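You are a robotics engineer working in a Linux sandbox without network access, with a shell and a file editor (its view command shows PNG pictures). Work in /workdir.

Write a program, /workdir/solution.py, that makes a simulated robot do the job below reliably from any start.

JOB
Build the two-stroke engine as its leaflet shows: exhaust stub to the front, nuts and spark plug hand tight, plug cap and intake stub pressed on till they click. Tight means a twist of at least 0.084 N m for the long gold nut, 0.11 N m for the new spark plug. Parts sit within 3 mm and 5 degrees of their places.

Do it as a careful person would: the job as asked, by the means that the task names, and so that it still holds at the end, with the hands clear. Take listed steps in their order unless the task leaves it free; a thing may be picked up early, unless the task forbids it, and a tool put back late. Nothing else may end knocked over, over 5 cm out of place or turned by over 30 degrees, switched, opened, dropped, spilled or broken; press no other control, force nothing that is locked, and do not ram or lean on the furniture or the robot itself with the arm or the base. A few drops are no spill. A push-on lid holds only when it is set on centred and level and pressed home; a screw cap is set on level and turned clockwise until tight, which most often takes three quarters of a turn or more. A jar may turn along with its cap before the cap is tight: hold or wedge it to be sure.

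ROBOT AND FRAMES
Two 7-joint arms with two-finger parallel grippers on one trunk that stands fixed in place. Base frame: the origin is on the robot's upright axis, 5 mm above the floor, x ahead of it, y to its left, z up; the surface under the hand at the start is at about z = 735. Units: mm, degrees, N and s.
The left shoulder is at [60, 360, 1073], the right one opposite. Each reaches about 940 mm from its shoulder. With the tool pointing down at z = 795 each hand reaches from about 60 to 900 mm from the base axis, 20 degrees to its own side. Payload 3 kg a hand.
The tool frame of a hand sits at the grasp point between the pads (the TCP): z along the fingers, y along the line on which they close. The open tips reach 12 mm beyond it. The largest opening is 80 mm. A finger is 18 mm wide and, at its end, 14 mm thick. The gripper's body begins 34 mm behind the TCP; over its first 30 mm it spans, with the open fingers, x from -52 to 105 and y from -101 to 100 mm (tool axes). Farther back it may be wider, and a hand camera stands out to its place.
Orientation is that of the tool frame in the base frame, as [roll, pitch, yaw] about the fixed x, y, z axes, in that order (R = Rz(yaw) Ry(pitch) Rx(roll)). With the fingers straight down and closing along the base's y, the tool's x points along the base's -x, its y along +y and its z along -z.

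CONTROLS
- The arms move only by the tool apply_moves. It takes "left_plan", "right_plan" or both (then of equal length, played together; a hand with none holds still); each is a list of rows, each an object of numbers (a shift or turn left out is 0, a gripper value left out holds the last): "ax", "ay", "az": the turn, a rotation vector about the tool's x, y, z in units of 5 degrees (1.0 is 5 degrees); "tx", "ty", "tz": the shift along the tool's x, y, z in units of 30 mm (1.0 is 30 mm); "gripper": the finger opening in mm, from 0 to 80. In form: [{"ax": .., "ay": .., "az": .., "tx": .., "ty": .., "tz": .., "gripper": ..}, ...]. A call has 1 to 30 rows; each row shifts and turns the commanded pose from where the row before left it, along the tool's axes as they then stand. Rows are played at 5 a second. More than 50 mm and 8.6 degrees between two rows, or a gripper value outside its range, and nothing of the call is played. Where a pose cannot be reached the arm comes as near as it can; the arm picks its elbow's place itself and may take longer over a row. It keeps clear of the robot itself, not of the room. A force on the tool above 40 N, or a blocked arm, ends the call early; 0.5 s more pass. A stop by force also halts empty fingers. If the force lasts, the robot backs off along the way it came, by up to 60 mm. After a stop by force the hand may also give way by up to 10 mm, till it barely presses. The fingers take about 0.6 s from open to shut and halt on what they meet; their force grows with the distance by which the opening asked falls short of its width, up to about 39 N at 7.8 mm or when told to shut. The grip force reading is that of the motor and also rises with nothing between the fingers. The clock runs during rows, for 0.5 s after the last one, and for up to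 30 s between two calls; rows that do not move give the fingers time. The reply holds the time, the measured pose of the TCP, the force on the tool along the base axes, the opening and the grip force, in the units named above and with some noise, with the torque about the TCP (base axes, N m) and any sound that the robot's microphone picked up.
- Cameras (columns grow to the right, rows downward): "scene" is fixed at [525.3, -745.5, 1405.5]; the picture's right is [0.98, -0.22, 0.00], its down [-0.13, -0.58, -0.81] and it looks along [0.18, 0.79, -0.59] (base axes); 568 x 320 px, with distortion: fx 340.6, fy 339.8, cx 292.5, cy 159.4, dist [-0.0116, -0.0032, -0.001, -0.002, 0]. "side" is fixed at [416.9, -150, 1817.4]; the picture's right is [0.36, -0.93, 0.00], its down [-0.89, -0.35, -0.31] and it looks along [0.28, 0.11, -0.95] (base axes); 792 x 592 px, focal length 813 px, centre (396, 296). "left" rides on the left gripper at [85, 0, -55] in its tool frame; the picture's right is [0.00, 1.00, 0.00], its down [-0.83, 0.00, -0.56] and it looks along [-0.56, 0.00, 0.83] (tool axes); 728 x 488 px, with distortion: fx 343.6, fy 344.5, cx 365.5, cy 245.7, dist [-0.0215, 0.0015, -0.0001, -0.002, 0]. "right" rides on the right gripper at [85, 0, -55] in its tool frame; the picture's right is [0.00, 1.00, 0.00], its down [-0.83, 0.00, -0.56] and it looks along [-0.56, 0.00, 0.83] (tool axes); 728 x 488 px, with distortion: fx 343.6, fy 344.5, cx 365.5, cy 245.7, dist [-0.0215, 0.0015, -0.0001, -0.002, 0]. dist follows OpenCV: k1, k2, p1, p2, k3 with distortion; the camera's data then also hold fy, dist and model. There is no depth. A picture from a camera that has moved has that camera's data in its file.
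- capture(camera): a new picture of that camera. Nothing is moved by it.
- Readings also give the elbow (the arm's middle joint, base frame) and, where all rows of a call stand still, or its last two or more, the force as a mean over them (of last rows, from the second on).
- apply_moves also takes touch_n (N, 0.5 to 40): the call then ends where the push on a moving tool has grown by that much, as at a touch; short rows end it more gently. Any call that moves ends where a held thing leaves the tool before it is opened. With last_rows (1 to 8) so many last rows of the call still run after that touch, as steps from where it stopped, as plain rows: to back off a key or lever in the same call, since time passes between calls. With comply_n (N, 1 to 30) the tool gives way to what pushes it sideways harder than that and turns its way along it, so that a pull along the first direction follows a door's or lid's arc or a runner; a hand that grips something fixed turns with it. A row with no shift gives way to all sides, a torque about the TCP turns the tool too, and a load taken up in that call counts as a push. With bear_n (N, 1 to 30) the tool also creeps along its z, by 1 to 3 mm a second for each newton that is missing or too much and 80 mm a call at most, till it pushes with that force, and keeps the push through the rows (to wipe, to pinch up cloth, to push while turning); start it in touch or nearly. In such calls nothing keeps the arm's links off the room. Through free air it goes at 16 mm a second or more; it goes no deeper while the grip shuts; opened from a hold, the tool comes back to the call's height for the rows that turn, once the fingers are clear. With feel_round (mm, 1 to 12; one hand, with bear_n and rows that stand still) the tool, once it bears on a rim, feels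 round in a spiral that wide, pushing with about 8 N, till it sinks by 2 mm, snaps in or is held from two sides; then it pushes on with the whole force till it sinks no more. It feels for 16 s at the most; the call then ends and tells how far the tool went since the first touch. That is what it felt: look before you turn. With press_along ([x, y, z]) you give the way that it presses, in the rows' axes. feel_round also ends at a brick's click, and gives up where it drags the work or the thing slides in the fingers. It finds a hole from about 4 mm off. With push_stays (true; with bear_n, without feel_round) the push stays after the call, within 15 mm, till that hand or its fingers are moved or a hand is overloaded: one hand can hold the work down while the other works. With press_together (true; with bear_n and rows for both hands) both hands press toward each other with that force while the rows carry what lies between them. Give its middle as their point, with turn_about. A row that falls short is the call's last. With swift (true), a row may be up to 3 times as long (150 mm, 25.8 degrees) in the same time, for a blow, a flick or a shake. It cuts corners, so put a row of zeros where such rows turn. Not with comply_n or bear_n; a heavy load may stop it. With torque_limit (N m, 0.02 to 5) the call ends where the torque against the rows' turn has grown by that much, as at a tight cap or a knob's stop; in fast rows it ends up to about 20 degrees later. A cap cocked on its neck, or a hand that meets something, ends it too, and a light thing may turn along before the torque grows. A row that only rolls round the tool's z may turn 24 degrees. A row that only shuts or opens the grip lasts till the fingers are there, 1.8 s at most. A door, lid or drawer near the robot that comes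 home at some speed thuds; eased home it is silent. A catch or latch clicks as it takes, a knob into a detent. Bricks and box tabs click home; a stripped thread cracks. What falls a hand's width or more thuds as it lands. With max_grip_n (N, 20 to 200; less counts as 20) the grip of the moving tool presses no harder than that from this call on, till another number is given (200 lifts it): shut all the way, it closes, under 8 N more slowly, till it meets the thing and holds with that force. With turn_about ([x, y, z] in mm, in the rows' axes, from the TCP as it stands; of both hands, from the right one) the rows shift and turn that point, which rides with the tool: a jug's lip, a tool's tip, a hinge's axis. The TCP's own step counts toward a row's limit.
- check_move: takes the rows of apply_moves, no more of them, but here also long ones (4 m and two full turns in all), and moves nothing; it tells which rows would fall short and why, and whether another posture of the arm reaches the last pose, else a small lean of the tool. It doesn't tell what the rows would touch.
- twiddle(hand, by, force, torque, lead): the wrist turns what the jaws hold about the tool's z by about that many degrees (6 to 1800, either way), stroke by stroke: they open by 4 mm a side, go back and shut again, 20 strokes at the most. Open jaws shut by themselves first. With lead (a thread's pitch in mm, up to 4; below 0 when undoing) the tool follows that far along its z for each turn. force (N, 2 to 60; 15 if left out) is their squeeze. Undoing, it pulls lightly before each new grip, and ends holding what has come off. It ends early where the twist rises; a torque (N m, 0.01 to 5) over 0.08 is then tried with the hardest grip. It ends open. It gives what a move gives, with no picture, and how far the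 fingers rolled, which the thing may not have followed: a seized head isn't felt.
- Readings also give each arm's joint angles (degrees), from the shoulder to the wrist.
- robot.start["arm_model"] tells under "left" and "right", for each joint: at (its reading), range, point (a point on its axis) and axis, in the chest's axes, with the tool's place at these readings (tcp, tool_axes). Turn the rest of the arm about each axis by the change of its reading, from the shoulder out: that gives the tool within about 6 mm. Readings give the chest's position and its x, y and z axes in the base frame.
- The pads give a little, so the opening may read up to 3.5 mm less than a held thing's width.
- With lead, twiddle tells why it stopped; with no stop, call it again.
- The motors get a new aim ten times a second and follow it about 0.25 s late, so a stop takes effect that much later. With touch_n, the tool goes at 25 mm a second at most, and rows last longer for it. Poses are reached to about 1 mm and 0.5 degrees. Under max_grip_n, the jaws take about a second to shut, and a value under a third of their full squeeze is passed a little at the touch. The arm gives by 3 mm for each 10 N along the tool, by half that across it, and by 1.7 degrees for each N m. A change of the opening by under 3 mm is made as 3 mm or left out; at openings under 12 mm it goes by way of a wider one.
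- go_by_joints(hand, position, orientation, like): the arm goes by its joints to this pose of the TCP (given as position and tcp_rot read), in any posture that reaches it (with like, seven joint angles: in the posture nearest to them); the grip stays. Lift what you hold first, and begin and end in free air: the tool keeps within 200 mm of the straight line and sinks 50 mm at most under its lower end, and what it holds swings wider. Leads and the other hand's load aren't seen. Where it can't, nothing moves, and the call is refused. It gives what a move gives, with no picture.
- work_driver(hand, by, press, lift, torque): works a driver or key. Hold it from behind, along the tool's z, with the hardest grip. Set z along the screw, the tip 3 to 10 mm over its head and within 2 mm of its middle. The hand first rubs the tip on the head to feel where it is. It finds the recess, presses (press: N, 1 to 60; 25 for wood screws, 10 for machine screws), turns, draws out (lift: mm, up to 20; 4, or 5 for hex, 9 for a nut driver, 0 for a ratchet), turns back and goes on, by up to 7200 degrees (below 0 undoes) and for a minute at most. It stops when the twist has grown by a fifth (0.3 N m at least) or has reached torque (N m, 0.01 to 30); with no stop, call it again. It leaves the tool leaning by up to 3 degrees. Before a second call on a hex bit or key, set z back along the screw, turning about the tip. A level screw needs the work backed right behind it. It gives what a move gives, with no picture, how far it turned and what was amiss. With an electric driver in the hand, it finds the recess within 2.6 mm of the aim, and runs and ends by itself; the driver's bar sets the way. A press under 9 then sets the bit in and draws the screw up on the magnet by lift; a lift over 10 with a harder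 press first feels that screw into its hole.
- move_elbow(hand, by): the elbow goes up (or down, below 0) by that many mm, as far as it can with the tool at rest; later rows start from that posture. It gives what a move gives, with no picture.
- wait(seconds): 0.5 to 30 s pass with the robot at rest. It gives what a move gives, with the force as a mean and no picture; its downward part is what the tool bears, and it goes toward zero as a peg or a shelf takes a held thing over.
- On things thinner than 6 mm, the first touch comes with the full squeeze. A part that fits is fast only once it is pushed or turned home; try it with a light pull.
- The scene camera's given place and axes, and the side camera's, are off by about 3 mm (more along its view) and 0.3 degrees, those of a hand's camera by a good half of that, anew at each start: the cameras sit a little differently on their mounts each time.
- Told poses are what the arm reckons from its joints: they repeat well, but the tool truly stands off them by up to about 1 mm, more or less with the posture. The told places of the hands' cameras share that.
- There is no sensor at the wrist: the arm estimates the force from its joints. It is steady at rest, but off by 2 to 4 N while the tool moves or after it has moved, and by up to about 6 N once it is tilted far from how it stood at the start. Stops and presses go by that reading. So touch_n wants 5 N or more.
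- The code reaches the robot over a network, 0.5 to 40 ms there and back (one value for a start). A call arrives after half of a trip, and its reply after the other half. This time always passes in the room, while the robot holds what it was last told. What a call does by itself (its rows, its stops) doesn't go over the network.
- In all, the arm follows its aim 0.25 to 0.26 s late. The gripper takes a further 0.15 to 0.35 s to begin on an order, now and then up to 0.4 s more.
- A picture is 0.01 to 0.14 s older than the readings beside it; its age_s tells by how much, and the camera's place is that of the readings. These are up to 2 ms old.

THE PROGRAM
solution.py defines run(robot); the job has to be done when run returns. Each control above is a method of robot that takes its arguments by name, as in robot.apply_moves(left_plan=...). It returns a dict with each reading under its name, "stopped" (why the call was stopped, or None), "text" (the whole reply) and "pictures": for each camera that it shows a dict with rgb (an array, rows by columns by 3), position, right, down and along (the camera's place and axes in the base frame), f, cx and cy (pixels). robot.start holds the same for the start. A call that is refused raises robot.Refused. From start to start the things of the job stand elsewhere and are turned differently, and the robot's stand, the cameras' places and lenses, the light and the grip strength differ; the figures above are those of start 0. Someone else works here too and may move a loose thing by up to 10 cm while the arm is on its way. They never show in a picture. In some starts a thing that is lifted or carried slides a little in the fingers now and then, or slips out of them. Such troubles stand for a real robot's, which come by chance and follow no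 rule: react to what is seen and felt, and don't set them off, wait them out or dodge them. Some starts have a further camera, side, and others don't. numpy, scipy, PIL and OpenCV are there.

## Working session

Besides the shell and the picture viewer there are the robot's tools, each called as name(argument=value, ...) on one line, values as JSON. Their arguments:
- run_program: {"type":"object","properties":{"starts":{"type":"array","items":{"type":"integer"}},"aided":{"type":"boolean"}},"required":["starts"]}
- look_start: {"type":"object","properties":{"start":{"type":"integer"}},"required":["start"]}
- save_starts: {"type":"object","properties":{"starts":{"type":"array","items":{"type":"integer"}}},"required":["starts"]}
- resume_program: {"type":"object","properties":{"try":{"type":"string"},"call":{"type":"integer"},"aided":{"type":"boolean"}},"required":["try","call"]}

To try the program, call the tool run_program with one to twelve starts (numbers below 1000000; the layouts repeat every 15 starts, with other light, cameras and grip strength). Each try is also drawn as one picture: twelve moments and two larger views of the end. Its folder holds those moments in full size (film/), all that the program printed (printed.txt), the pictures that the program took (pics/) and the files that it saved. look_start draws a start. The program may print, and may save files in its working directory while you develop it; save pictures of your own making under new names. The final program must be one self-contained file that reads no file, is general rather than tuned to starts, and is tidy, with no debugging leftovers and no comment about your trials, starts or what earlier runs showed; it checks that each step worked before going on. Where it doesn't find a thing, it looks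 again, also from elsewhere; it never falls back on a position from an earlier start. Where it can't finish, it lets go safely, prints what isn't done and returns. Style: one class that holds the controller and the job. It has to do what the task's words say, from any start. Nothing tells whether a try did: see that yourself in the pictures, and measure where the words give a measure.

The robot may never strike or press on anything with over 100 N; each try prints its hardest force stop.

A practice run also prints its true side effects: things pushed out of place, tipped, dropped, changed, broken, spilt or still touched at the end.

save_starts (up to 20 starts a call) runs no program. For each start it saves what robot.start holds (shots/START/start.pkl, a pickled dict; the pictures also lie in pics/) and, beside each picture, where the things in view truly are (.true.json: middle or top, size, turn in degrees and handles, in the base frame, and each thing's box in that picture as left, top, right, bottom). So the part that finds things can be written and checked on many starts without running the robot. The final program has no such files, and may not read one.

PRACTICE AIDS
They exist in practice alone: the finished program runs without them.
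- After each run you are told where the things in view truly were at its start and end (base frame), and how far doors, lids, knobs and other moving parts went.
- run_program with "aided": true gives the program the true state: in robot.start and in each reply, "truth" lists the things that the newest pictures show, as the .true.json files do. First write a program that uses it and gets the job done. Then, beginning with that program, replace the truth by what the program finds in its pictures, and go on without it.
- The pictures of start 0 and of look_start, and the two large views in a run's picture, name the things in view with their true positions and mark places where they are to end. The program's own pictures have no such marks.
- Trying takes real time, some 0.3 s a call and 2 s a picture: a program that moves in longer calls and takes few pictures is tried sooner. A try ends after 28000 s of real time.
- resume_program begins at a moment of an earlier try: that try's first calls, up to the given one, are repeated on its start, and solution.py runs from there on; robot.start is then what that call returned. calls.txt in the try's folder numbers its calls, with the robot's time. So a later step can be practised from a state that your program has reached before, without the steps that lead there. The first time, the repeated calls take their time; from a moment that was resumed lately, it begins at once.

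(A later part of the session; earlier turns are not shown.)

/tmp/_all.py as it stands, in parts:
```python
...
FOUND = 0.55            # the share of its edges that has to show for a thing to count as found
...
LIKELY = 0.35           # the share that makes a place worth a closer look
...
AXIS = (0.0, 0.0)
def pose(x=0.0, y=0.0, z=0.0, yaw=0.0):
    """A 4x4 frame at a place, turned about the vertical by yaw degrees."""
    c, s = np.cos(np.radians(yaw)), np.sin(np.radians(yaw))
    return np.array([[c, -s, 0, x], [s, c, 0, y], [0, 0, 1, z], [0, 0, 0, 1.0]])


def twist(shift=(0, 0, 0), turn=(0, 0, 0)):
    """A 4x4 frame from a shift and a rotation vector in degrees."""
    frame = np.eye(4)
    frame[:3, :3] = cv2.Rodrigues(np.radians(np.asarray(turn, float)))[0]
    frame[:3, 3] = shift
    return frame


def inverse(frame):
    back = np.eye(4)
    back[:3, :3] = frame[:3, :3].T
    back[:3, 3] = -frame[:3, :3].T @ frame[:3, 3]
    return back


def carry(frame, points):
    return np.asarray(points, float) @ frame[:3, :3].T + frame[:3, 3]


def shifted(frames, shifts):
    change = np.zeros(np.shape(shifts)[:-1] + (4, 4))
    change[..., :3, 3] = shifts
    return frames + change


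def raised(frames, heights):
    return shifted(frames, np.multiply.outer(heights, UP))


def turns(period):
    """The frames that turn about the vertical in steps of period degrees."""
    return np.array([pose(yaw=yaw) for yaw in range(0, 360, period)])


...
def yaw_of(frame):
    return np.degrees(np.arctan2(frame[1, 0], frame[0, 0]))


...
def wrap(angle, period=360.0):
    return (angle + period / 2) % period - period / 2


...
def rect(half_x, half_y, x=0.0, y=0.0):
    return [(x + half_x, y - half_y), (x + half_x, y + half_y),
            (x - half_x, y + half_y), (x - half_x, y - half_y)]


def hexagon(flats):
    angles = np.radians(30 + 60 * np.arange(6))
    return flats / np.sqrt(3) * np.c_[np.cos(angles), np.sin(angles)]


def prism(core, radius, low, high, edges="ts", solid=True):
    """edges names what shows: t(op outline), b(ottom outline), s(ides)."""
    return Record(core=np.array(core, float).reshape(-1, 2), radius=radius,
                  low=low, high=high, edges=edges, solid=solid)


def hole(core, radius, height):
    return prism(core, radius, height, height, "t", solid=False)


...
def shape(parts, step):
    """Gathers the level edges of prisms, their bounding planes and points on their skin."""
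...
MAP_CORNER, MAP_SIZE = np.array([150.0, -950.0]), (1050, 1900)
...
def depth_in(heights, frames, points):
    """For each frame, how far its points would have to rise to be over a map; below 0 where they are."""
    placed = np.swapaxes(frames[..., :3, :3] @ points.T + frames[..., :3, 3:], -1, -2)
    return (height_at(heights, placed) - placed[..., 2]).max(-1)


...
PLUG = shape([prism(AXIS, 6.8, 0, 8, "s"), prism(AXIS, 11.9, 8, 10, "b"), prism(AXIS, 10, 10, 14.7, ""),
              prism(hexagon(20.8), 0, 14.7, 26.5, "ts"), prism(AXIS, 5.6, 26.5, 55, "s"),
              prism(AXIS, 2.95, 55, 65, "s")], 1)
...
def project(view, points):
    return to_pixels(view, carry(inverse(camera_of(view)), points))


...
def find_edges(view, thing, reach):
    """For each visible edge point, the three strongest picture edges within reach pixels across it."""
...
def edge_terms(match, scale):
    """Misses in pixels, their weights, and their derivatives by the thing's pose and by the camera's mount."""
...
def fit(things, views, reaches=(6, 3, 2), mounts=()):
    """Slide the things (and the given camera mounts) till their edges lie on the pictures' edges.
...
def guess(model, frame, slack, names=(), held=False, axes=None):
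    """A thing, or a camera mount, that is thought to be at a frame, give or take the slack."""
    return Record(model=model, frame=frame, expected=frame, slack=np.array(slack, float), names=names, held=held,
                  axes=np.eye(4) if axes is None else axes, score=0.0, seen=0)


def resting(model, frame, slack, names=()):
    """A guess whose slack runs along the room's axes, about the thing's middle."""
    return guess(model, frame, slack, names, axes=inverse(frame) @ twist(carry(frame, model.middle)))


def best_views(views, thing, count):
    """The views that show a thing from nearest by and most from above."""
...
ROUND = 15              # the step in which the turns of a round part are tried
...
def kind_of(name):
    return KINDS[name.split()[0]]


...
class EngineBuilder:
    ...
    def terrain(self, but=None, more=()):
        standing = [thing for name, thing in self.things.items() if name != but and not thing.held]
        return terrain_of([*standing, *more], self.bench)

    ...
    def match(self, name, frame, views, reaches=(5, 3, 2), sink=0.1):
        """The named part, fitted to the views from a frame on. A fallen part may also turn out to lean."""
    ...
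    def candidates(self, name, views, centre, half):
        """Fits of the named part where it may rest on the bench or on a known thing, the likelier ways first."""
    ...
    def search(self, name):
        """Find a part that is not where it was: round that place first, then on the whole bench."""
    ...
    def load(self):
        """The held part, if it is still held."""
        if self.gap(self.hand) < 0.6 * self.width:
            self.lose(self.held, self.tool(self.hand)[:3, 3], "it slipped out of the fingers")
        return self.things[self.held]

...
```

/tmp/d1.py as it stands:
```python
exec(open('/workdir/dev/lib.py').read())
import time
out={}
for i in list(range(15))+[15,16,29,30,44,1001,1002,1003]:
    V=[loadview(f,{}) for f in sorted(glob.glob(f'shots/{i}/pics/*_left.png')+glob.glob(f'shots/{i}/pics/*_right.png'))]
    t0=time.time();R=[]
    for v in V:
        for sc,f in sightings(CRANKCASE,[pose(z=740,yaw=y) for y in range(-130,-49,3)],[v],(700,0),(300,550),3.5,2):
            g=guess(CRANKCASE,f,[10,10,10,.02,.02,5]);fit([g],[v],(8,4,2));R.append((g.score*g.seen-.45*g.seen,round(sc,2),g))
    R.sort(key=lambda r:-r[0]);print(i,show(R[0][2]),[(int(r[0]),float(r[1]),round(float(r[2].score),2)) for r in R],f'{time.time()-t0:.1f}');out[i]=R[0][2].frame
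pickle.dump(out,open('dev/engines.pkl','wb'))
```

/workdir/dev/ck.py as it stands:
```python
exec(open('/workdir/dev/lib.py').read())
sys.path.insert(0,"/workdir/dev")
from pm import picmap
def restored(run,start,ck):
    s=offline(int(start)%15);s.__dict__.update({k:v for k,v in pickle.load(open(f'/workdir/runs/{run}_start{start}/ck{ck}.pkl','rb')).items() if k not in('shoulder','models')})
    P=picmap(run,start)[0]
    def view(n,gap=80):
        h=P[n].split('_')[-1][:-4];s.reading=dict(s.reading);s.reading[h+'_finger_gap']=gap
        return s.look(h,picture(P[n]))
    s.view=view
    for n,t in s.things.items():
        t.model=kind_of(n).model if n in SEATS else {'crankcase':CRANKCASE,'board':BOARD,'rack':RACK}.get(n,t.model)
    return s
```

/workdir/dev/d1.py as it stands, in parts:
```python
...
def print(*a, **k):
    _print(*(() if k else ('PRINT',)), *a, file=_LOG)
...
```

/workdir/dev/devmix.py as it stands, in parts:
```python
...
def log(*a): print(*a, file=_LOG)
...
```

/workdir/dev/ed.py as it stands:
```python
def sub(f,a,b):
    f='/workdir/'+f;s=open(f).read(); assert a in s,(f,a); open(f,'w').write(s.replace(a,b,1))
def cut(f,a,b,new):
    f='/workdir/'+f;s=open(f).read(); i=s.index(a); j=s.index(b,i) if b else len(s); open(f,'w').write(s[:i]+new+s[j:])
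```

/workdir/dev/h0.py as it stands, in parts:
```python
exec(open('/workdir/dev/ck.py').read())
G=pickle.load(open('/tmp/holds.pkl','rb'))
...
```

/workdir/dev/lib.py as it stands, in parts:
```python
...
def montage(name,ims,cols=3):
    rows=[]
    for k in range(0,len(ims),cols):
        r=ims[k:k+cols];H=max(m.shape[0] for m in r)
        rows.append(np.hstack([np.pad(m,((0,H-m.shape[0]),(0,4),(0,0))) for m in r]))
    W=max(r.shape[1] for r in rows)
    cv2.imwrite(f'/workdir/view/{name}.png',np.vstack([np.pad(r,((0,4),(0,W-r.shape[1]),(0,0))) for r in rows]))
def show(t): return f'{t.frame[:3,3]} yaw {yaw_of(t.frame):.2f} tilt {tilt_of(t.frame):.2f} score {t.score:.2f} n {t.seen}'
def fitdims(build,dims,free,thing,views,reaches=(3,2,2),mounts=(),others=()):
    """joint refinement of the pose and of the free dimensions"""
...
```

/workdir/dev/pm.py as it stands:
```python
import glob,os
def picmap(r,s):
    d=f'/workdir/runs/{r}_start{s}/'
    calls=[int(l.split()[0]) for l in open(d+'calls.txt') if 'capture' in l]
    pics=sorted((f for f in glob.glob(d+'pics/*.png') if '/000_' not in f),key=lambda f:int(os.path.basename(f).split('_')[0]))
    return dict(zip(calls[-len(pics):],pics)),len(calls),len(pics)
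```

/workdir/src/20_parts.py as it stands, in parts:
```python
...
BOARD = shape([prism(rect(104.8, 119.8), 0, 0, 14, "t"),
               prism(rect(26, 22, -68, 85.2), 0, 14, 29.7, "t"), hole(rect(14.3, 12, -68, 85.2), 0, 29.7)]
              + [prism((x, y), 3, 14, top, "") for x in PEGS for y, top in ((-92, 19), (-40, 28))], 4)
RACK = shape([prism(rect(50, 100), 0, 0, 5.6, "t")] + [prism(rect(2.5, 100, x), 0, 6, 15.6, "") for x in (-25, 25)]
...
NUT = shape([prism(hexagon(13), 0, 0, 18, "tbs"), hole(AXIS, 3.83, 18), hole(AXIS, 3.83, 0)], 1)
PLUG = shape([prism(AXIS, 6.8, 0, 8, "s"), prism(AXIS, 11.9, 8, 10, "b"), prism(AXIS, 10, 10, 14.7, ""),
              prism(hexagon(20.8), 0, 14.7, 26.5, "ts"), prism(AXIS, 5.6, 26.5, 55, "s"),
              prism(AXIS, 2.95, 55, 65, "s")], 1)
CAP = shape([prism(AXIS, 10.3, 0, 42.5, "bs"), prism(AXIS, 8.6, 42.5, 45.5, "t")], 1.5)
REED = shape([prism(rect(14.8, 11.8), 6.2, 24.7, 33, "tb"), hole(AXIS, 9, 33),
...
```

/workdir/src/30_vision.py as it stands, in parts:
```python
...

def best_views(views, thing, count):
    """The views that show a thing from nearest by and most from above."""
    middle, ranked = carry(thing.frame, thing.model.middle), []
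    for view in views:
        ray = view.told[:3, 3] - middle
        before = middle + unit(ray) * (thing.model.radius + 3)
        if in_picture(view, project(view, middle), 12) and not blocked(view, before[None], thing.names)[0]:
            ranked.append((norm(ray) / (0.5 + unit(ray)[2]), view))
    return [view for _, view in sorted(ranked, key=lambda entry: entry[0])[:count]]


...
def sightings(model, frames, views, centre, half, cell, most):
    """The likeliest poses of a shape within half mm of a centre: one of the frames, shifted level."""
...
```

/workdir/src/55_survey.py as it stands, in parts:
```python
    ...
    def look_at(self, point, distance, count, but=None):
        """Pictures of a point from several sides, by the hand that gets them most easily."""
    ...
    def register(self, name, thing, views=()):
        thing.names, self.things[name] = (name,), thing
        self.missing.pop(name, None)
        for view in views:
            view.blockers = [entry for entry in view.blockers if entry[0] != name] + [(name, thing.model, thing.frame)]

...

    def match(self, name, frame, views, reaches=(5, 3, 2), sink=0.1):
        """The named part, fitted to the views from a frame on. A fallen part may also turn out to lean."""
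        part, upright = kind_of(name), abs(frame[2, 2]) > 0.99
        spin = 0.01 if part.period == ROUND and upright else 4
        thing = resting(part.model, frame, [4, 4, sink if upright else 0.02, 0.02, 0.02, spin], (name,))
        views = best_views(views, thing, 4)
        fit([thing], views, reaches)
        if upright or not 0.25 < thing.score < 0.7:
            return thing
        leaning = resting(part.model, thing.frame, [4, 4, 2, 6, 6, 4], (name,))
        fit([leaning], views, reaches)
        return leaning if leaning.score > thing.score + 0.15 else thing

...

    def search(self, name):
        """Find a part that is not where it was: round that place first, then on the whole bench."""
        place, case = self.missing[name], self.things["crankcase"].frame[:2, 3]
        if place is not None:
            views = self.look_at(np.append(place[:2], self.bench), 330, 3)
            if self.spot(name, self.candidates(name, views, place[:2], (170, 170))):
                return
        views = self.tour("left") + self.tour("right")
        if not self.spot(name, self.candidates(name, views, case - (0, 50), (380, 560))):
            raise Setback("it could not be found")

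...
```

```bash
cd /workdir
cat > dev/fall.py <<'E'
import re,glob,sys
num=lambda t:[round(float(x)) for x in re.findall(r'-?\d+\.?\d*',t)]
rows=[]
for d in sorted(glob.glob(f'/workdir/runs/{sys.argv[1]}_start*')):
    st=d.split('start')[1];cur=''
    for l in open(d+'/log.txt'):
        if l.startswith('CHECKPOINT search'): ck=l.split()[-3]
        if l.startswith('FALLEN'):
            fr,tr,fo=re.search(r'from (.*) true (.*) found (.*)',l).groups();t=num(tr);f=num(fo)
            cur+=f' ck{ck} '+(f'z{t[2]} t{t[4]} d{max(abs(t[0]-num(fr)[0]),abs(t[1]-num(fr)[1]))}' if t else '?')+(' NONE' if not f else f" t{f[7]} s{fo.split()[-3][1:]}"+(f' e{max(abs(a-b) for a,b in zip(t[:3],f[:3]))}' if t else ''))+';'
        if l.startswith('PRINT'): cur+=' <'+' '.join(l.split(':')[1].split()[-3:])+'>'
        if l.startswith('RESULT'):
            w=l.split();rows.append((w[2],f"{w[2]} {st} {w[1]}{cur}"+(' TB' if 'Traceback' in l else '')));cur=''
for r in sorted(rows): print(r[1])
E
python3 dev/fall.py 029
```

```text
cap 1 fail ck132 ? NONE;
cap 13 ok ck132 ? t90 s.84;
cap 14 fail ck122 ? NONE;
cap 2 ok ck131 ? t90 s.70; <of the fingers.> ck163 ? t90 s.85;
cap 3 ok ck102 ? t0 s.89;
cap 5 fail ck104 ? t0 s.86; <get at it.> <get at it.> <get at it.>
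cap 6 ok ck129 ? t0 s.93;
cap 7 fail ck135 ? NONE;
cap 8 ok ck127 ? t0 s.98;
cap 9 fail ck135 ? NONE;
copper 13 fail ck505 z749 t180 d187 NONE;
copper 14 fail ck318 z759 t0 d354 NONE;
copper 2 fail ck282 z756 t18 d256 NONE;
copper 8 fail ck472 z765 t155 d125 NONE;
dowel 1 fail ck197 z746 t0 d35 t0 s.83 e1; <get at it.> <get at it.> <get at it.>
dowel 13 ok ck268 z753 t90 d101 t90 s.63 e3;
dowel 13 ok ck538 z770 t0 d72 t0 s.78 e1;
dowel 14 fail ck226 z750 t0 d155 t90 s.57 e102;
dowel 14 fail ck351 z747 t90 d70 t90 s.68 e72;
dowel 2 ok ck316 z763 t0 d73 t0 s.90 e0;
dowel 3 fail ck158 z763 t0 d35 t0 s.80 e1; <get at it.> <get at it.> <get at it.>
dowel 5 fail ck318 z763 t180 d49 NONE;
dowel 6 fail ck245 z750 t90 d301 NONE;
dowel 6 fail ck455 z752 t0 d381 t0 s.83 e306;
dowel 7 fail ck452 z746 t90 d26 NONE;
dowel 7 ok ck258 z741 t0 d47 t0 s.86 e1;
dowel 8 ok ck265 z753 t90 d135 t90 s.56 e2;
dowel 8 ok ck503 z755 t0 d55 t0 s.80 e0;
dowel 9 fail
dowel 9 fail ck277 z757 t0 d45 t0 s.68 e1; <get at it.> <get at it.> <get at it.>
green 1 fail ck320 z736 t7 d74 NONE;
green 3 fail ck258 z766 t169 d333 NONE;
green 5 fail ck289 z748 t0 d70 t0 s.90 e0; <get at it.> <get at it.> <get at it.>
green 6 fail ck422 z761 t0 d200 NONE;
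green 7 fail ck419 z740 t171 d95 NONE;
green 9 fail ck474 z832 t61 d34 NONE;
head 1 fail ck351 z743 t180 d172 NONE;
head 13 fail ck600 z768 t170 d71 NONE;
head 14 fail
head 2 fail ck380 z761 t8 d399 NONE;
head 3 fail ck288 z760 t0 d132 t0 s.95 e41;
head 5 fail ck374 z20 t0 d306 NONE;
head 6 fail
head 7 fail ck510 z753 t84 d413 NONE;
head 9 fail ck511 z762 t180 d292 NONE;
nut 1 fail ck228 z881 t0 d30 NONE;
nut 13 fail ck425 z755 t90 d188 NONE;
nut 14 fail ck261 z765 t0 d233 NONE;
nut 2 fail ck253 z943 t0 d1 NONE;
nut 3 fail ck186 z898 t0 d25 NONE;
nut 5 ok ck191 z826 t0 d62 t0 s.87 e1;
nut 6 fail ck308 z751 t90 d155 NONE;
nut 7 ok ck308 z812 t0 d63 t0 s.79 e0;
nut 8 ok ck380 z827 t0 d59 t0 s.81 e1;
nut 9 ok ck338 z828 t0 d65 t0 s.73 e1; <at its place.> ck356 z828 t0 d1 t0 s.85 e1;
plug 1 ok ck75 z777 t0 d62 t0 s.66 e1;
plug 13 fail ck69 z824 t91 d70 NONE;
plug 14 fail ck79 z766 t90 d226 NONE;
plug 2 fail ck74 z752 t90 d52 NONE;
plug 3 fail ck60 z850 t90 d29 NONE;
plug 5 fail ck71 z772 t90 d306 NONE;
plug 6 fail ck64 z755 t90 d72 NONE;
plug 7 fail ck71 z747 t78 d129 NONE;
plug 8 fail ck71 z761 t79 d119 NONE;
plug 9 fail ck74 z760 t104 d128 NONE;
reed 1 fail
reed 13 fail ck242 z779 t180 d58 t180 s.86 e1; <get at it.> <get at it.> <get at it.>
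reed 14 fail ck163 z765 t172 d167 NONE;
reed 2 fail
reed 5 ok ck132 z758 t56 d76 t56 s.81 e1;
reed 6 fail ck179 z755 t56 d171 NONE;
reed 7 ok ck190 z744 t56 d127 t56 s.88 e0; <get at it.>
reed 8 ok ck176 z765 t70 d62 t72 s.85 e1;
reed 9 ok ck190 z760 t56 d151 t56 s.84 e1;
washer 1 fail ck272 z824 t0 d66 NONE;
washer 13 fail ck481 z750 t0 d47 t0 s.82 e1; <get at it.> <get at it.> <get at it.>
washer 14 fail
washer 3 fail ck234 z757 t0 d50 t0 s.91 e1; <get at it.> <get at it.> <get at it.>
washer 5 fail ck246 z792 t0 d76 NONE;
washer 6 fail ck366 z756 t16 d60 t0 s.77 e2; <of the fingers.> ck391 z845 t0 d147 t0 s.91 e117;
washer 7 ok ck359 z805 t0 d63 t0 s.83 e1;
washer 8 fail ck434 z755 t90 d121 NONE;
washer 9 ok ck415 z821 t0 d63 t0 s.83 e1;
```

```bash
cd /workdir && grep -l "left the tool" runs/*/log.txt | tr '\n' ' '; echo; head -3 runs/028_start0/calls.txt | cut -c1-200; python3 - <<'E'
import re,glob
for f in sorted(glob.glob('runs/0[12]*/log.txt')):
    L=open(f).read().split('\n');g=None
    try: C={int(m[1]):float(m[2]) for l in open(f.replace('log.txt','calls.txt')) if (m:=re.match(r'\s*(\d+)\D+([\d.]+)',l))}
    except: continue
    for l in L:
        if l.startswith('PLAN'): n=l[5:14]
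        if 'max_grip_n' in l: g=l
        if 'left the tool' in l and g:
            a,b=(int(re.search(r'#(\d+)',x)[1]) for x in (g,l));P=[eval(re.search(r' p(\[.*?\])',x)[1]) for x in (g,l)]
            print(f[5:-8],n,b,round(C.get(b,0)-C.get(a+1,0),1),[round(y-x) for x,y in zip(*P)],l[-150:][l[-150:].find('stopped'):][:30])
E
```

```text
runs/008_start0/log.txt runs/012_start0/log.txt runs/016_start4/log.txt runs/016_start9/log.txt runs/021_start4/log.txt runs/028_start0/log.txt runs/028_start11/log.txt runs/029_start1/log.txt runs/029_start2/log.txt runs/029_start6/log.txt 
1 5.5 s apply_moves
2 6.6 s apply_moves
3 8.6 s apply_moves
012_start0 cap right 376 4.2 [-103, 184, 245] stopped in row 10 (right hand)
016_start4 plug left 607 8.6 [-2, 0, 69] stopped in row 3 (left hand): 
016_start9 nut 2 rig 435 1.7 [0, 0, 32] stopped in row 5 (right hand):
021_start4 dowel 1 r 50 6.1 [85, 373, 211] stopped in row 12 (right hand)
028_start0 head left 335 16.1 [18, -170, 182] stopped in row 5 (left hand): 
028_start0 nut 2 rig 513 1.3 [-1, 0, 32] stopped in row 5 (right hand):
028_start0 plug righ 656 5.0 [-55, 134, 112] stopped in row 6 (right hand):
028_start0 plug righ 677 1.4 [-1, 0, 32] stopped in row 5 (right hand):
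028_start0 plug righ 699 4.1 [-29, 68, 134] stopped in row 5 (right hand):
028_start11 dowel 1 r 103 4.4 [36, -54, 189] stopped in row 4 (right hand):
028_start11 washer 1  363 4.9 [99, 135, 185] stopped in row 8 (right hand):
028_start11 plug righ 788 1.4 [0, 0, 32] stopped in row 5 (right hand):
028_start11 cap right 853 1.2 [0, 0, 32] stopped in row 5 (right hand):
029_start1 dowel 1 N 349 3.5 [-44, -109, 228] stopped in row 7 (left hand): 
029_start2 cap right 159 1.2 [0, 0, 31] stopped in row 4 (right hand):
029_start2 cap left  237 1.8 [0, 0, 32] stopped in row 5 (left hand): 
029_start2 cap left  280 6.1 [6, -106, 88] stopped in row 4 (left hand): 
029_start6 washer 1  391 6.3 [-86, 148, 168] stopped in row 13 (left hand):
```

```bash
cd /workdir && export OMP_NUM_THREADS=1; cat > dev/f0.py <<'E'
exec(open('/workdir/dev/ck.py').read())
def falls(*runs):
    F=[]
    for run in runs:
      for d in sorted(glob.glob(f'/workdir/runs/{run}_start*')):
        st=d.split('start')[1];P=sorted(picmap(run,st)[0])
        for l in open(d+'/log.txt'):
            if m:=re.match(r'CHECKPOINT search (.*) call (\d+)',l):
                ck=int(m[2]);f=Record(run=run,st=st,name=m[1],ck=ck,far=[c for c in P if c>ck][:3],close=[],true=None,id=f'{m[1].split()[0]} {run[1:]}:{st}:{ck}',found=None);F.append(f)
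            if m:=re.match(r'FALLEN .* true (.*) found (\[.*?\]|None)',l):
                T=eval(m[1]);f.true=T[0] if T else None;f.found=None if m[2]=='None' else np.array(m[2][1:-1].split(),float)
            if m:=re.match(r'CLOSE #(\d+)',l): f.close=[c for c in P if f.far[-1]<c<=int(m[1])][-2:]
    return F
def around(v,p,r,size=150,text='',things=()):
    c=project(v,np.array(p,float));k=size/2/(r*v.focal[0]/carry(inverse(v.told),p)[2])
    M=np.array([[-k,0,size/2+k*c[0]],[0,-k,size/2+k*c[1]]]);im=cv2.warpAffine(v.rgb[...,::-1].copy(),M,(size,size),flags=cv2.INTER_CUBIC);im=(255*(im/255.)**.75).astype(np.uint8)
    for t in things:
        if m:=find_edges(v,t,2):
            for q,o in zip(m.pixels,np.abs(edge_terms(m,.8)[0])<.8): cv2.circle(im,tuple(np.round((M@[*q,1])*8).astype(int)),5,(0,255,0) if o else (255,0,255),-1,cv2.LINE_AA,3)
    cv2.putText(im,text,(2,11),0,.38,(0,255,255),1);return im
E
cat > /tmp/a.py <<'E'
exec(open('/workdir/dev/f0.py').read())
ims=[]
for f in sorted(falls('029'),key=lambda f:f.id):
    if f.close and f.true[0][2]>700:
        s=restored(f.run,f.st,f.ck)
        try: ims.append(around(s.view(f.close[0]),f.true[0],kind_of(f.name).model.radius+25,170,f.id))
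        except KeyError: pass
montage('a',ims,8)
E
python3 /tmp/a.py
```

```text
(no output)
```

View /workdir/view/a.png

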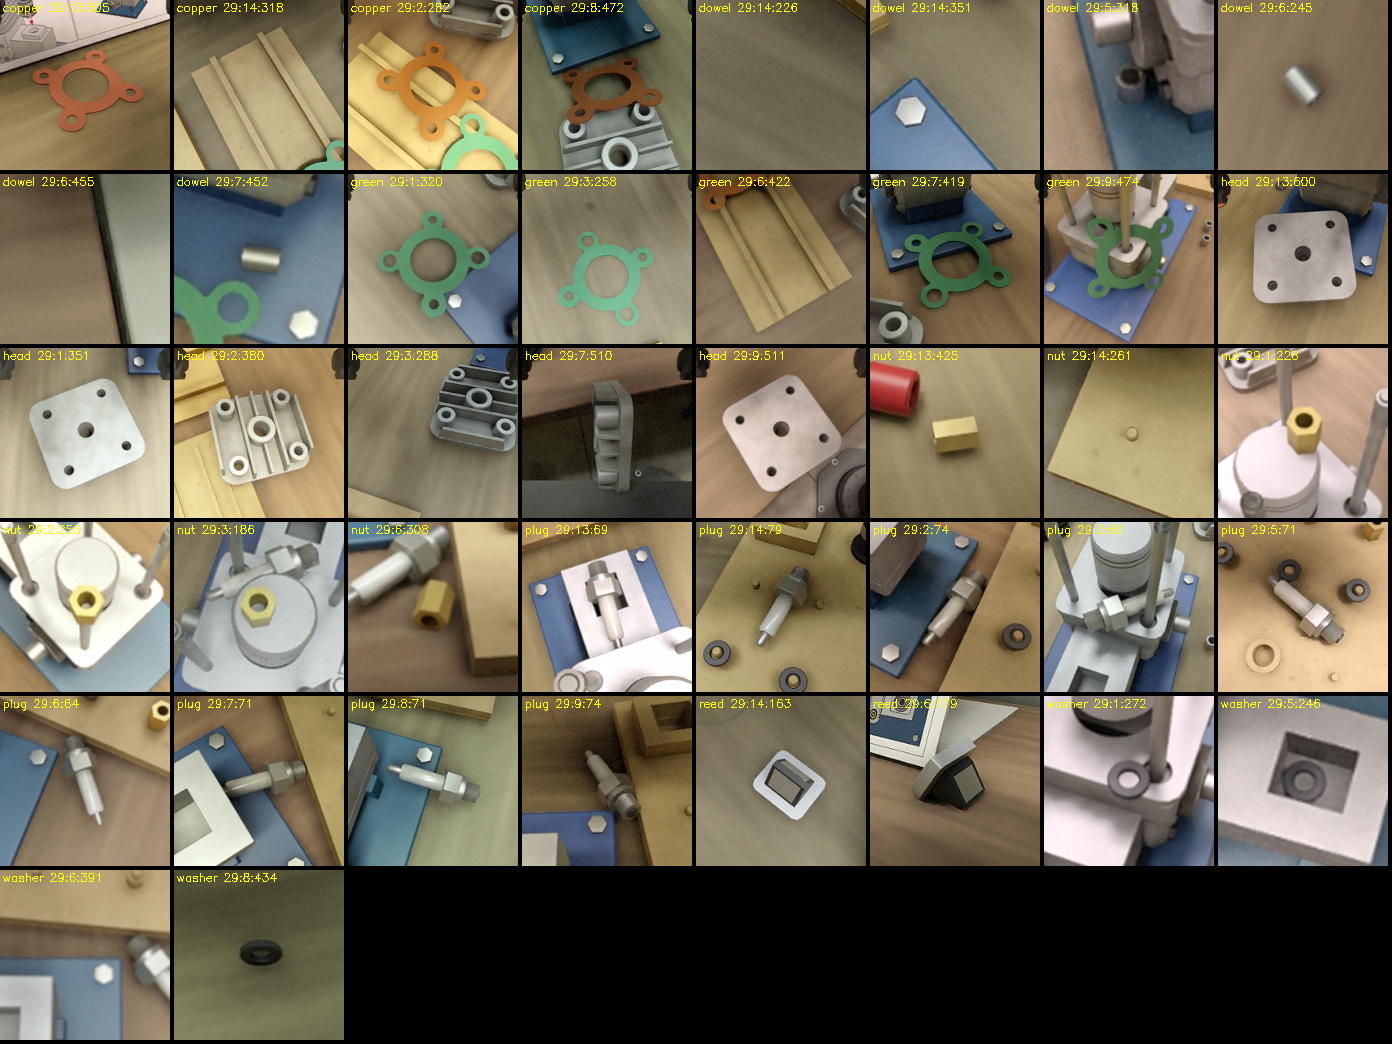

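```bash
cd /workdir && export OMP_NUM_THREADS=1
cat > /tmp/a.py <<'E'
exec(open('/workdir/dev/f0.py').read())
ims=[];out=[]
for f in falls('029'):
    if f.name=='plug' and f.close and f.st in('6','8','5','14'):
        s=restored(f.run,f.st,f.ck);V=[s.view(c) for c in f.close];T=[]
        for yaw,spin in product(range(0,360,10),(0,30)):
            t=resting(PLUG,pose(*f.true[0],yaw)@twist(turn=(0,f.true[2],0))@pose(0,0,-32.5,spin),[4,4,2,6,6,4],('plug',));fit([t],V,(8,4,2));T.append(t)
        t=max(T,key=lambda t:t.score);print(f.id,f.true,s.bench,show(t));out.append((f,t.frame))
        ims+=[around(V[0],f.true[0],38,330,f.id),around(V[0],f.true[0],38,330,f.id,[t])]
montage('a',ims,4);pickle.dump(out,open('/tmp/plugs.pkl','wb'))
E
python3 /tmp/a.py
```

```text
plug 29:14:79 ([703.0, -57.0, 766.0], -93.0, 90) 742.7134596974984 [735.93 -61.03 766.5 ] yaw -97.24 tilt 89.82 score 0.71 n 448
plug 29:5:71 ([664.0, -117.0, 772.0], 158.0, 90) 747.1019416527006 [675.93 -86.67 770.86] yaw -104.66 tilt 89.14 score 0.74 n 429
plug 29:6:64 ([561.0, 14.0, 755.0], -132.0, 90) 744.4977553729198 [584.65  -7.66 755.57] yaw 113.81 tilt 89.24 score 0.56 n 462
plug 29:8:71 ([606.0, 149.0, 761.0], -81.0, 79) 747.3802435227115 [575.02 139.97 755.27] yaw 18.29 tilt 80.05 score 0.65 n 449
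```

View /workdir/view/a.png

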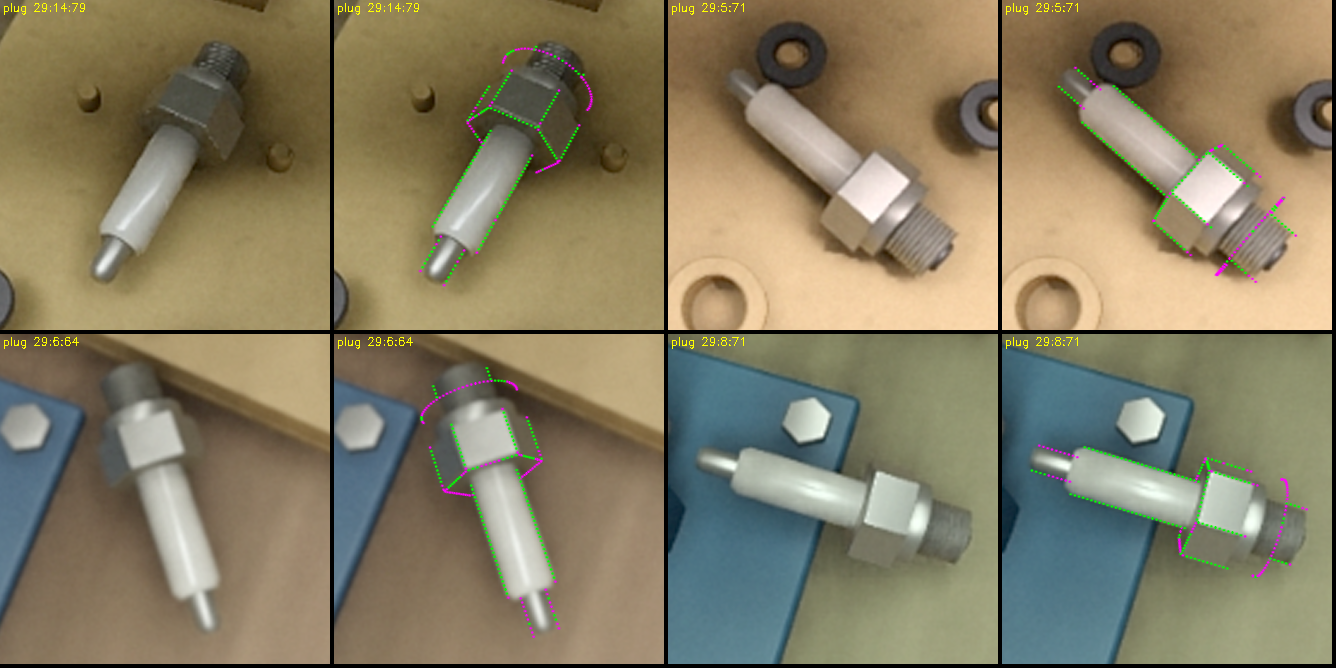

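```bash
cd /workdir && export OMP_NUM_THREADS=1; cat > /tmp/a.py <<'E'
exec(open('/workdir/dev/f0.py').read())
def build(d): return shape([prism(AXIS,d.rt,d.z0,d.z1,'bs'),prism(AXIS,d.rc,d.z1,d.z2,'b'),prism(hexagon(20.8),0,d.z2,26.5,'tbs'),prism(AXIS,d.ri,26.5,d.z3,'ts'),prism(AXIS,d.re,d.z3,63,'s')],1)
ims=[]
for f,fr in pickle.load(open('/tmp/plugs.pkl','rb')):
    s=restored(f.run,f.st,f.ck);V=[s.view(c) for c in f.close];t=resting(PLUG,fr,[4,4,2,6,6,4],('plug',))
    d=dict(rt=6.8,z0=1.2,z1=12.3,rc=9.8,z2=16.3,ri=5.6,z3=54.6,re=2.7);fitdims(build,d,list(d),t,V)
    ims+=[around(V[1],f.true[0],38,330,f.id,[t])]
montage('a',ims,4)
E
python3 /tmp/a.py; cat > /tmp/b.py <<'E'
exec(open('/workdir/dev/f0.py').read())
ims=[]
for f in falls('029'):
    if f.name=='cap' and f.found is None:
        P=picmap(f.run,f.st)[0];ims+=[cv2.resize(cv2.imread(P[f.far[0]])[::-1,::-1],None,fx=.6,fy=.6,interpolation=cv2.INTER_AREA)]
montage('b',ims,2)
E
python3 /tmp/b.py; grep -c stub runs/029*/log.txt | tr '\n' ' '
```

```text
{'rt': 6.77, 'z0': 1.41, 'z1': 12.29, 'rc': 10.11, 'z2': 16.45, 'ri': 5.56, 'z3': 54.04, 're': 2.98}
[736.04 -61.1  767.24] yaw -96.82 tilt 90.69 score 0.73 n 616
{'rt': 6.75, 'z0': 1.61, 'z1': 12.37, 'rc': 9.68, 'z2': 16.42, 'ri': 5.55, 'z3': 55.65, 're': 2.93}
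[675.88 -86.49 771.57] yaw 84.17 tilt 90.18 score 0.87 n 598
{'rt': 6.68, 'z0': 0.5, 'z1': 11.21, 'rc': 9.12, 'z2': 15.5, 'ri': 5.54, 'z3': 54.55, 're': 2.89}
[584.55  -7.59 755.66] yaw 109.01 tilt 89.31 score 0.61 n 618
{'rt': 6.6, 'z0': 1.32, 'z1': 12.17, 'rc': 9.56, 'z2': 16.21, 'ri': 5.47, 'z3': 56.28, 're': 3.05}
[575.01 140.01 755.2 ] yaw 18.20 tilt 79.86 score 0.81 n 610
runs/029_start1/log.txt:0 runs/029_start13/log.txt:0 runs/029_start14/log.txt:0 runs/029_start2/log.txt:0 runs/029_start3/log.txt:0 runs/029_start5/log.txt:0 runs/029_start6/log.txt:0 runs/029_start7/log.txt:0 runs/029_start8/log.txt:0 runs/029_start9/log.txt:0 
```

View /workdir/view/b.png

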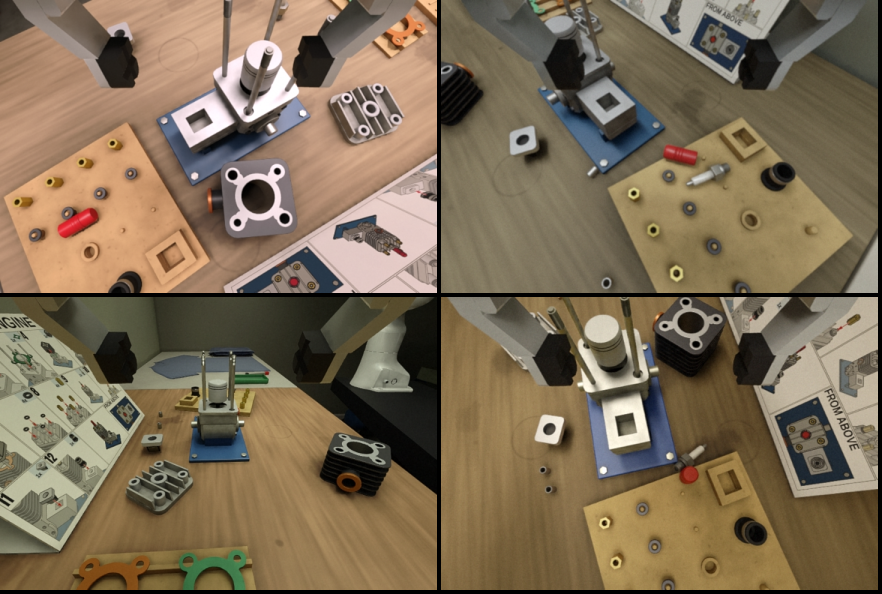

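```bash
cd /workdir && export OMP_NUM_THREADS=1; python3 - <<'E'
exec(open('dev/ed.py').read())
cut('src/20_parts.py','PLUG = shape','CAP = shape','''PLUG = shape([prism(AXIS, 3, 0, 1.4, ""), prism(AXIS, 6.75, 1.4, 12.2, "bs"), prism(AXIS, 9.7, 12.2, 16.3, "b"),
              prism(hexagon(20.8), 0, 16.3, 26.5, "tbs"), prism(AXIS, 5.55, 26.5, 55, "ts"),
              prism(AXIS, 2.95, 55, 63, "s"), prism(AXIS, 2, 63, 65, "")], 1)
''')
sub('src/20_parts.py','''hole(rect(14.3, 12, -68, 85.2), 0, 29.7)]
              +''','''hole(rect(14.3, 12, -68, 85.2), 0, 29.7),
               hole((25, 20), 11.9, 14.5)]
              +''')
E
cat > dev/f1.py <<'E'
# true frames of the fallen parts by brute force -> /tmp/falls.pkl
exec(open('/workdir/dev/f0.py').read())
from multiprocessing import Pool
def job(f):
    s=restored(f.run,f.st,f.ck);part=kind_of(f.name);f.frame=None
    if not f.true or f.true[0][2]<700: return f
    V=[s.view(c) for c in f.close+f.far];T=[];tilt=f.true[2];flat=tilt<3 or tilt>177
    for yaw,spin in product([0] if flat else range(0,360,15),[0] if part.period==ROUND else (0,20,40) if part.period==60 else range(0,part.period,8) if flat else [None]):
        fr=pose(*f.true[0],yaw)@twist(turn=(0,tilt,0))
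        if spin is None: spin=min(range(360),key=lambda a:abs(wrap(yaw_of(fr@pose(yaw=a))-f.true[1])))
        t=resting(part.model,fr@pose(yaw=spin)@twist(-part.model.middle),[1,1,1,2,2,3],(f.name,));v=best_views(V,t,3);fit([t],v,(6,3,2));T.append(t)
    t=max(T,key=lambda t:t.score*t.seen/(t.seen+30));f.score=t.score
    if t.score>.42: f.frame=t.frame
    return f
with Pool(2) as p: F=p.map(job,falls(*sys.argv[1:]),2)
pickle.dump(F,open('/tmp/falls.pkl','wb'));print([(f.id,round(f.score,2)) for f in F if hasattr(f,'score') and f.score<.6])
E
time python3 dev/f1.py 029 | sed 's/np.float64//g'
cat > dev/f2.py <<'E'
exec(open('/workdir/dev/f0.py').read())
from multiprocessing import Pool
def job(f):
    s=restored(f.run,f.st,f.ck);part=kind_of(f.name);V=[s.view(c) for c in f.far];t0=time.time();mid=carry(f.frame,part.model.middle)
    tt=resting(part.model,f.frame,[1,1,1,1,1,1],(f.name,));v=best_views(V,tt,4);fit([tt],v,(3,2))
    T=sorted(s.candidates(f.name,V,s.missing[f.name][:2],(220,220)),key=lambda t:-t.score*t.seen/(t.seen+40))
    d=[norm(carry(t.frame,part.model.middle)-mid) for t in T];k=[i for i,x in enumerate(d) if x<max(6,part.model.radius/3)];w=[t for t,x in zip(T,d) if x>part.model.radius]
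    r=f'{f.id} z{mid[2]-s.bench:.0f} t{f.true[2]} d{np.abs(mid-s.missing[f.name])[:2].max():.0f} true {tt.score:.2f}/{len(v)}v'+(f' rank {k[0]} {T[k[0]].score:.2f}' if k else ' MISS')+(f' false {w[0].score:.2f}' if w else '')
    return r+f' {time.time()-t0:.0f}s',bool(k and k[0]==0 and T[0].score>.7)
F=[f for f in pickle.load(open('/tmp/falls.pkl','rb')) if f.frame is not None and re.search(sys.argv[1],f.id)]
with Pool(2) as p: R=p.map(job,F,1)
print(len(R),sum(o for r,o in R))
for r,o in sorted(R):
    if not o: print(r)
E
time python3 dev/f2.py .
```

```text
[('dowel 29:14:226', (0.05)), ('nut 29:14:261', (0.11)), ('copper 29:14:318', (0.22)), ('dowel 29:14:351', (0.25)), ('green 29:3:258', (0.15)), ('head 29:3:288', (0.14)), ('washer 29:5:246', 0.0), ('dowel 29:6:245', (0.59)), ('washer 29:6:391', (0.07)), ('green 29:6:422', (0.15)), ('dowel 29:6:455', (0.14)), ('head 29:7:510', (0.46)), ('dowel 29:9:277', (0.58))]
58 24
copper 29:2:282 z14 t18 d256 true 0.87/1v MISS 2s
copper 29:8:472 z19 t155 d125 true 0.83/3v MISS 2s
dowel 29:13:268 z5 t90 d101 true 0.65/1v rank 0 0.65 false 0.50 4s
dowel 29:13:538 z22 t0 d73 true 0.64/3v rank 0 0.64 false 0.62 4s
dowel 29:2:316 z23 t0 d73 true 0.69/3v rank 0 0.69 false 0.48 4s
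dowel 29:5:318 z16 t180 d48 true 0.77/2v MISS false 0.50 4s
dowel 29:6:245 z7 t90 d302 true 0.00/0v MISS false 0.55 5s
dowel 29:7:452 z13 t90 d26 true 0.78/2v MISS false 0.51 4s
dowel 29:8:265 z5 t90 d135 true 0.61/3v rank 0 0.67 false 0.59 6s
dowel 29:9:277 z7 t0 d44 true 0.64/3v rank 0 0.67 false 0.64 5s
green 29:1:320 z6 t7 d74 true 0.90/3v MISS 1s
green 29:7:419 z9 t171 d95 true 0.91/3v MISS 2s
green 29:9:474 z82 t61 d34 true 0.73/3v MISS 2s
head 29:13:600 z22 t170 d70 true 0.63/3v MISS 3s
head 29:1:351 z15 t180 d171 true 0.55/3v rank 0 0.14 4s
head 29:2:380 z19 t8 d399 true 0.00/0v MISS 4s
head 29:7:510 z17 t84 d413 true 0.00/0v MISS 4s
head 29:9:511 z13 t180 d292 true 0.00/0v MISS 5s
nut 29:1:228 z152 t0 d30 true 0.73/2v MISS false 0.63 6s
nut 29:2:253 z202 t0 d0 true 0.00/0v MISS false 0.33 6s
nut 29:3:186 z151 t0 d25 true 0.83/3v MISS false 0.46 6s
nut 29:6:308 z7 t90 d155 true 0.00/0v MISS false 0.39 8s
nut 29:9:356 z80 t0 d1 true 0.71/3v rank 0 0.69 false 0.66 8s
plug 29:13:69 z77 t91 d71 true 0.62/2v rank 0 0.49 false 0.30 11s
plug 29:14:79 z24 t90 d226 true 0.74/1v MISS false 0.29 13s
plug 29:2:74 z11 t90 d52 true 0.64/3v MISS false 0.30 12s
plug 29:3:60 z103 t90 d29 true 0.72/1v MISS false 0.24 13s
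plug 29:5:71 z25 t90 d305 true 0.76/2v MISS false 0.22 12s
plug 29:6:64 z12 t90 d72 true 0.63/3v rank 0 0.64 false 0.51 14s
plug 29:7:71 z14 t78 d130 true 0.63/1v MISS false 0.22 12s
plug 29:8:71 z14 t79 d119 true 0.67/3v MISS false 0.29 13s
plug 29:9:74 z11 t104 d129 true 0.67/2v rank 0 0.52 false 0.27 14s
washer 29:1:272 z95 t0 d66 true 0.71/1v MISS false 0.45 1s
washer 29:8:434 z8 t90 d121 true 0.78/3v MISS false 0.53 1s
real	0m29.839s
user	0m57.174s
sys	0m0.435s

real	3m40.715s
user	7m14.268s
sys	0m0.490s
```

```bash
cd /workdir && export OMP_NUM_THREADS=1; cp -r src /tmp/src_before_search; python3 - <<'E'
exec(open('dev/ed.py').read())
cut('src/55_survey.py','    def match(self','    def search(self','''    def match(self, name, frame, views, reaches=(5, 3, 2), sink=0.1, lean=0.02):
        """The named part, fitted to the views from a frame on, which may be off by about sink mm and lean degrees."""
        part = kind_of(name)
        spin = 0.01 if part.period == ROUND and abs(frame[2, 2]) > 0.999 else 4
        thing = resting(part.model, frame, [4, 4, sink, lean, lean, spin], (name,))
        fit([thing], best_views(views, thing, 4), reaches)
        return thing

    def candidates(self, name, views, centre, half):
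        """Fits of the named part: first where it would rest level on the bench or a known thing, then anyhow."""
        part, heights, tried = kind_of(name), self.terrain()(0), []
        tops = self.terrain(but="leaflet")(0)[::5, ::5]
        known_edges = KDTree(np.vstack([carry(thing.frame, thing.model.points) for thing in self.things.values()]))
        cell = float(np.clip(part.model.radius / 18, 1.0, 2.5))

        def plausible(frame, tolerance=2.0):
            nearby = shifted(frame, [(x, y, 0) for x in (-2, 0, 2) for y in (-2, 0, 2)])
            on_known_edges = np.mean(known_edges.query(carry(frame, part.model.points))[0] < 3)
            return np.abs(depth_in(heights, nearby, part.model.skin)).min() < tolerance and on_known_edges < 0.6

        for rests, level in product(part.rests, np.unique(tops)):
            places = 5 * np.argwhere(tops == level) + MAP_CORNER
            places = places[(np.abs(places - centre) <= half).all(1)]
            if len(places) < 40:
                continue
            low, high = places.min(0), places.max(0)
            seen = sightings(part.model, raised(rests, level), views, (low + high) / 2, (high - low) / 2, cell, 40)
            for frame in [frame for _, frame in seen if plausible(frame, part.model.radius / 2)][:8]:
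                thing = self.match(name, frame, views)
                if part.period >= 180 and thing.score > 0.45:
                    thing = max((self.match(name, thing.frame @ turn, views) for turn in turns(90)), key=merit_of)
                tried.append(thing)
                if plausible(thing.frame):
                    yield thing
        yield from self.bred(name, tried, views, (10, 5, 3, 2), plausible)

    def bred(self, name, things, views, counts, plausible):
        """The best fits of a fallen part that come of tossing about the best ones so far, so many in each round."""
        model, heights, chance, found = kind_of(name).model, self.terrain()(0), np.random.default_rng(0), []
        for count in counts:
            for parent in best_apart(things + found, count) * (80 // count):
                middle, size = carry(parent.frame, model.middle), chance.choice([0.4, 1, 1.6])
                turn = pose(yaw=chance.choice([0, 0, 0, 180, chance.uniform(0, 360)]))
                frame = (twist(middle + chance.normal(0, size * model.radius / 8, 3), chance.normal(0, 7 * size, 3))
                         @ turn @ shifted(parent.frame, -middle) @ pose(yaw=chance.choice([0, 0, 20, -20, 90])))
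                drop = np.clip(depth_in(heights, frame, model.skin), -model.radius / 4, model.radius / 4)
                thing = self.match(name, raised(frame, drop), views, (8, 4, 2), sink=2, lean=6)
                found += [thing] * bool(plausible(thing.frame))
        return best_apart(found, 4)

    def spot(self, name, candidates, views=(), sure=0.7):
        """Accept the first sure fit of a part, or else take a closer look at the best. Tells whether it is found."""
        doubtful = []
        for thing in candidates:
            if thing.score > sure and thing.seen > len(thing.model.points):
                self.register(name, thing, views)
                return True
            doubtful += [thing] * int(thing.score > LIKELY)
        for thing in best_apart(doubtful, 4):
            closer = self.look_at(carry(thing.frame, thing.model.middle), 190, 2)
            thing = self.match(name, thing.frame, closer, (8, 4, 2))
            if thing.score > FOUND:
                self.register(name, thing, views)
                return True
        return False

''')
sub('src/30_vision.py','''def best_views(''','''def merit_of(thing):
    return thing.score * thing.seen / (thing.seen + 30)


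def best_apart(things, count):
    """So many of the best fits, each at a place of its own."""
    best = []
    for thing in sorted(things, key=merit_of, reverse=True):
        if all(norm(carry(thing.frame - other.frame, thing.model.middle)) > thing.model.radius / 2 for other in best):
            best.append(thing)
    return best[:count]


def best_views(''')
sub('dev/f2.py','key=lambda t:-t.score*t.seen/(t.seen+40)','key=lambda t:-merit_of(t)')
sub('dev/f2.py',"""    T=sorted(""","""    if not v: return '',True
    T=sorted(""")
sub('dev/f2.py',"(220,220)","np.maximum(200,np.abs(mid-s.missing[f.name])[:2]+20)")
sub('dev/f2.py',"    return r+f'","    pickle.dump([(t.frame,t.score,t.seen) for t in best_apart(T,4)],open('/tmp/top_'+f.id,'wb'))\n    return r+f'")
E
time python3 dev/f2.py .
```

```text
58 39
copper 29:8:472 z19 t155 d125 true 0.83/3v MISS false 0.28 6s
dowel 29:5:318 z16 t180 d48 true 0.77/2v MISS false 0.93 11s
dowel 29:7:452 z13 t90 d26 true 0.78/2v MISS false 0.77 11s
dowel 29:8:265 z5 t90 d135 true 0.61/3v rank 0 0.66 false 0.64 14s
green 29:9:474 z82 t61 d34 true 0.73/3v MISS false 0.40 14s
head 29:13:600 z22 t170 d70 true 0.63/3v rank 1 0.20 false 0.28 19s
head 29:1:351 z15 t180 d171 true 0.55/3v rank 5 0.14 false 0.29 21s
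nut 29:1:228 z152 t0 d30 true 0.73/2v MISS false 0.94 15s
nut 29:3:186 z151 t0 d25 true 0.83/3v MISS false 0.66 14s
nut 29:9:356 z80 t0 d1 true 0.71/3v rank 1 0.73 false 0.84 16s
plug 29:13:69 z77 t91 d71 true 0.62/2v rank 0 0.49 false 0.36 27s
plug 29:2:74 z11 t90 d52 true 0.64/3v MISS false 0.37 31s
plug 29:3:60 z103 t90 d29 true 0.72/1v MISS false 0.43 26s
plug 29:6:64 z12 t90 d72 true 0.63/3v rank 0 0.65 false 0.49 31s
plug 29:7:71 z14 t78 d130 true 0.63/1v MISS false 0.52 26s
plug 29:8:71 z14 t79 d119 true 0.67/3v rank 0 0.67 false 0.59 28s
plug 29:9:74 z11 t104 d129 true 0.67/2v rank 0 0.68 false 0.49 28s
washer 29:1:272 z95 t0 d66 true 0.71/1v MISS false 0.91 11s
washer 29:8:434 z8 t90 d121 true 0.78/3v MISS false 0.61 9s
real	7m57.942s
user	15m41.153s
sys	0m0.632s
```

```bash
cd /workdir && export OMP_NUM_THREADS=1; cat > dev/f3.py <<'E'
exec(open('/workdir/dev/f0.py').read())
ims=[]
for f in sorted(pickle.load(open('/tmp/falls.pkl','rb')),key=lambda f:f.id):
    if not os.path.exists('/tmp/top_'+f.id) or not re.search(sys.argv[2],f.id): continue
    s=restored(f.run,f.st,f.ck);M=kind_of(f.name).model;V=[s.view(c) for c in f.far]
    for fr,sc,n in pickle.load(open('/tmp/top_'+f.id,'rb')):
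        if sc>float(sys.argv[1]) and norm(carry(fr-f.frame,M.middle))>M.radius:
            t=guess(M,fr,np.ones(6),(f.name,));v=best_views(V,t,3);ims.append(around(v[0],carry(fr,M.middle),M.radius+15,140,f'{f.name[:3]}{f.st} {sc:.2f}/{n}/{len(v)}',[t]))
montage('a',ims,10)
E
python3 dev/f3.py .62 .
```

```text
Traceback (most recent call last):
  File "/workdir/dev/f3.py", line 8, in <module>
    t=guess(M,fr,np.ones(6),(f.name,));v=best_views(V,t,3);ims.append(around(v[0],carry(fr,M.middle),M.radius+15,140,f'{f.name[:3]}{f.st} {sc:.2f}/{n}/{len(v)}',[t]))
                                                                             ~^^^
IndexError: list index out of range
```

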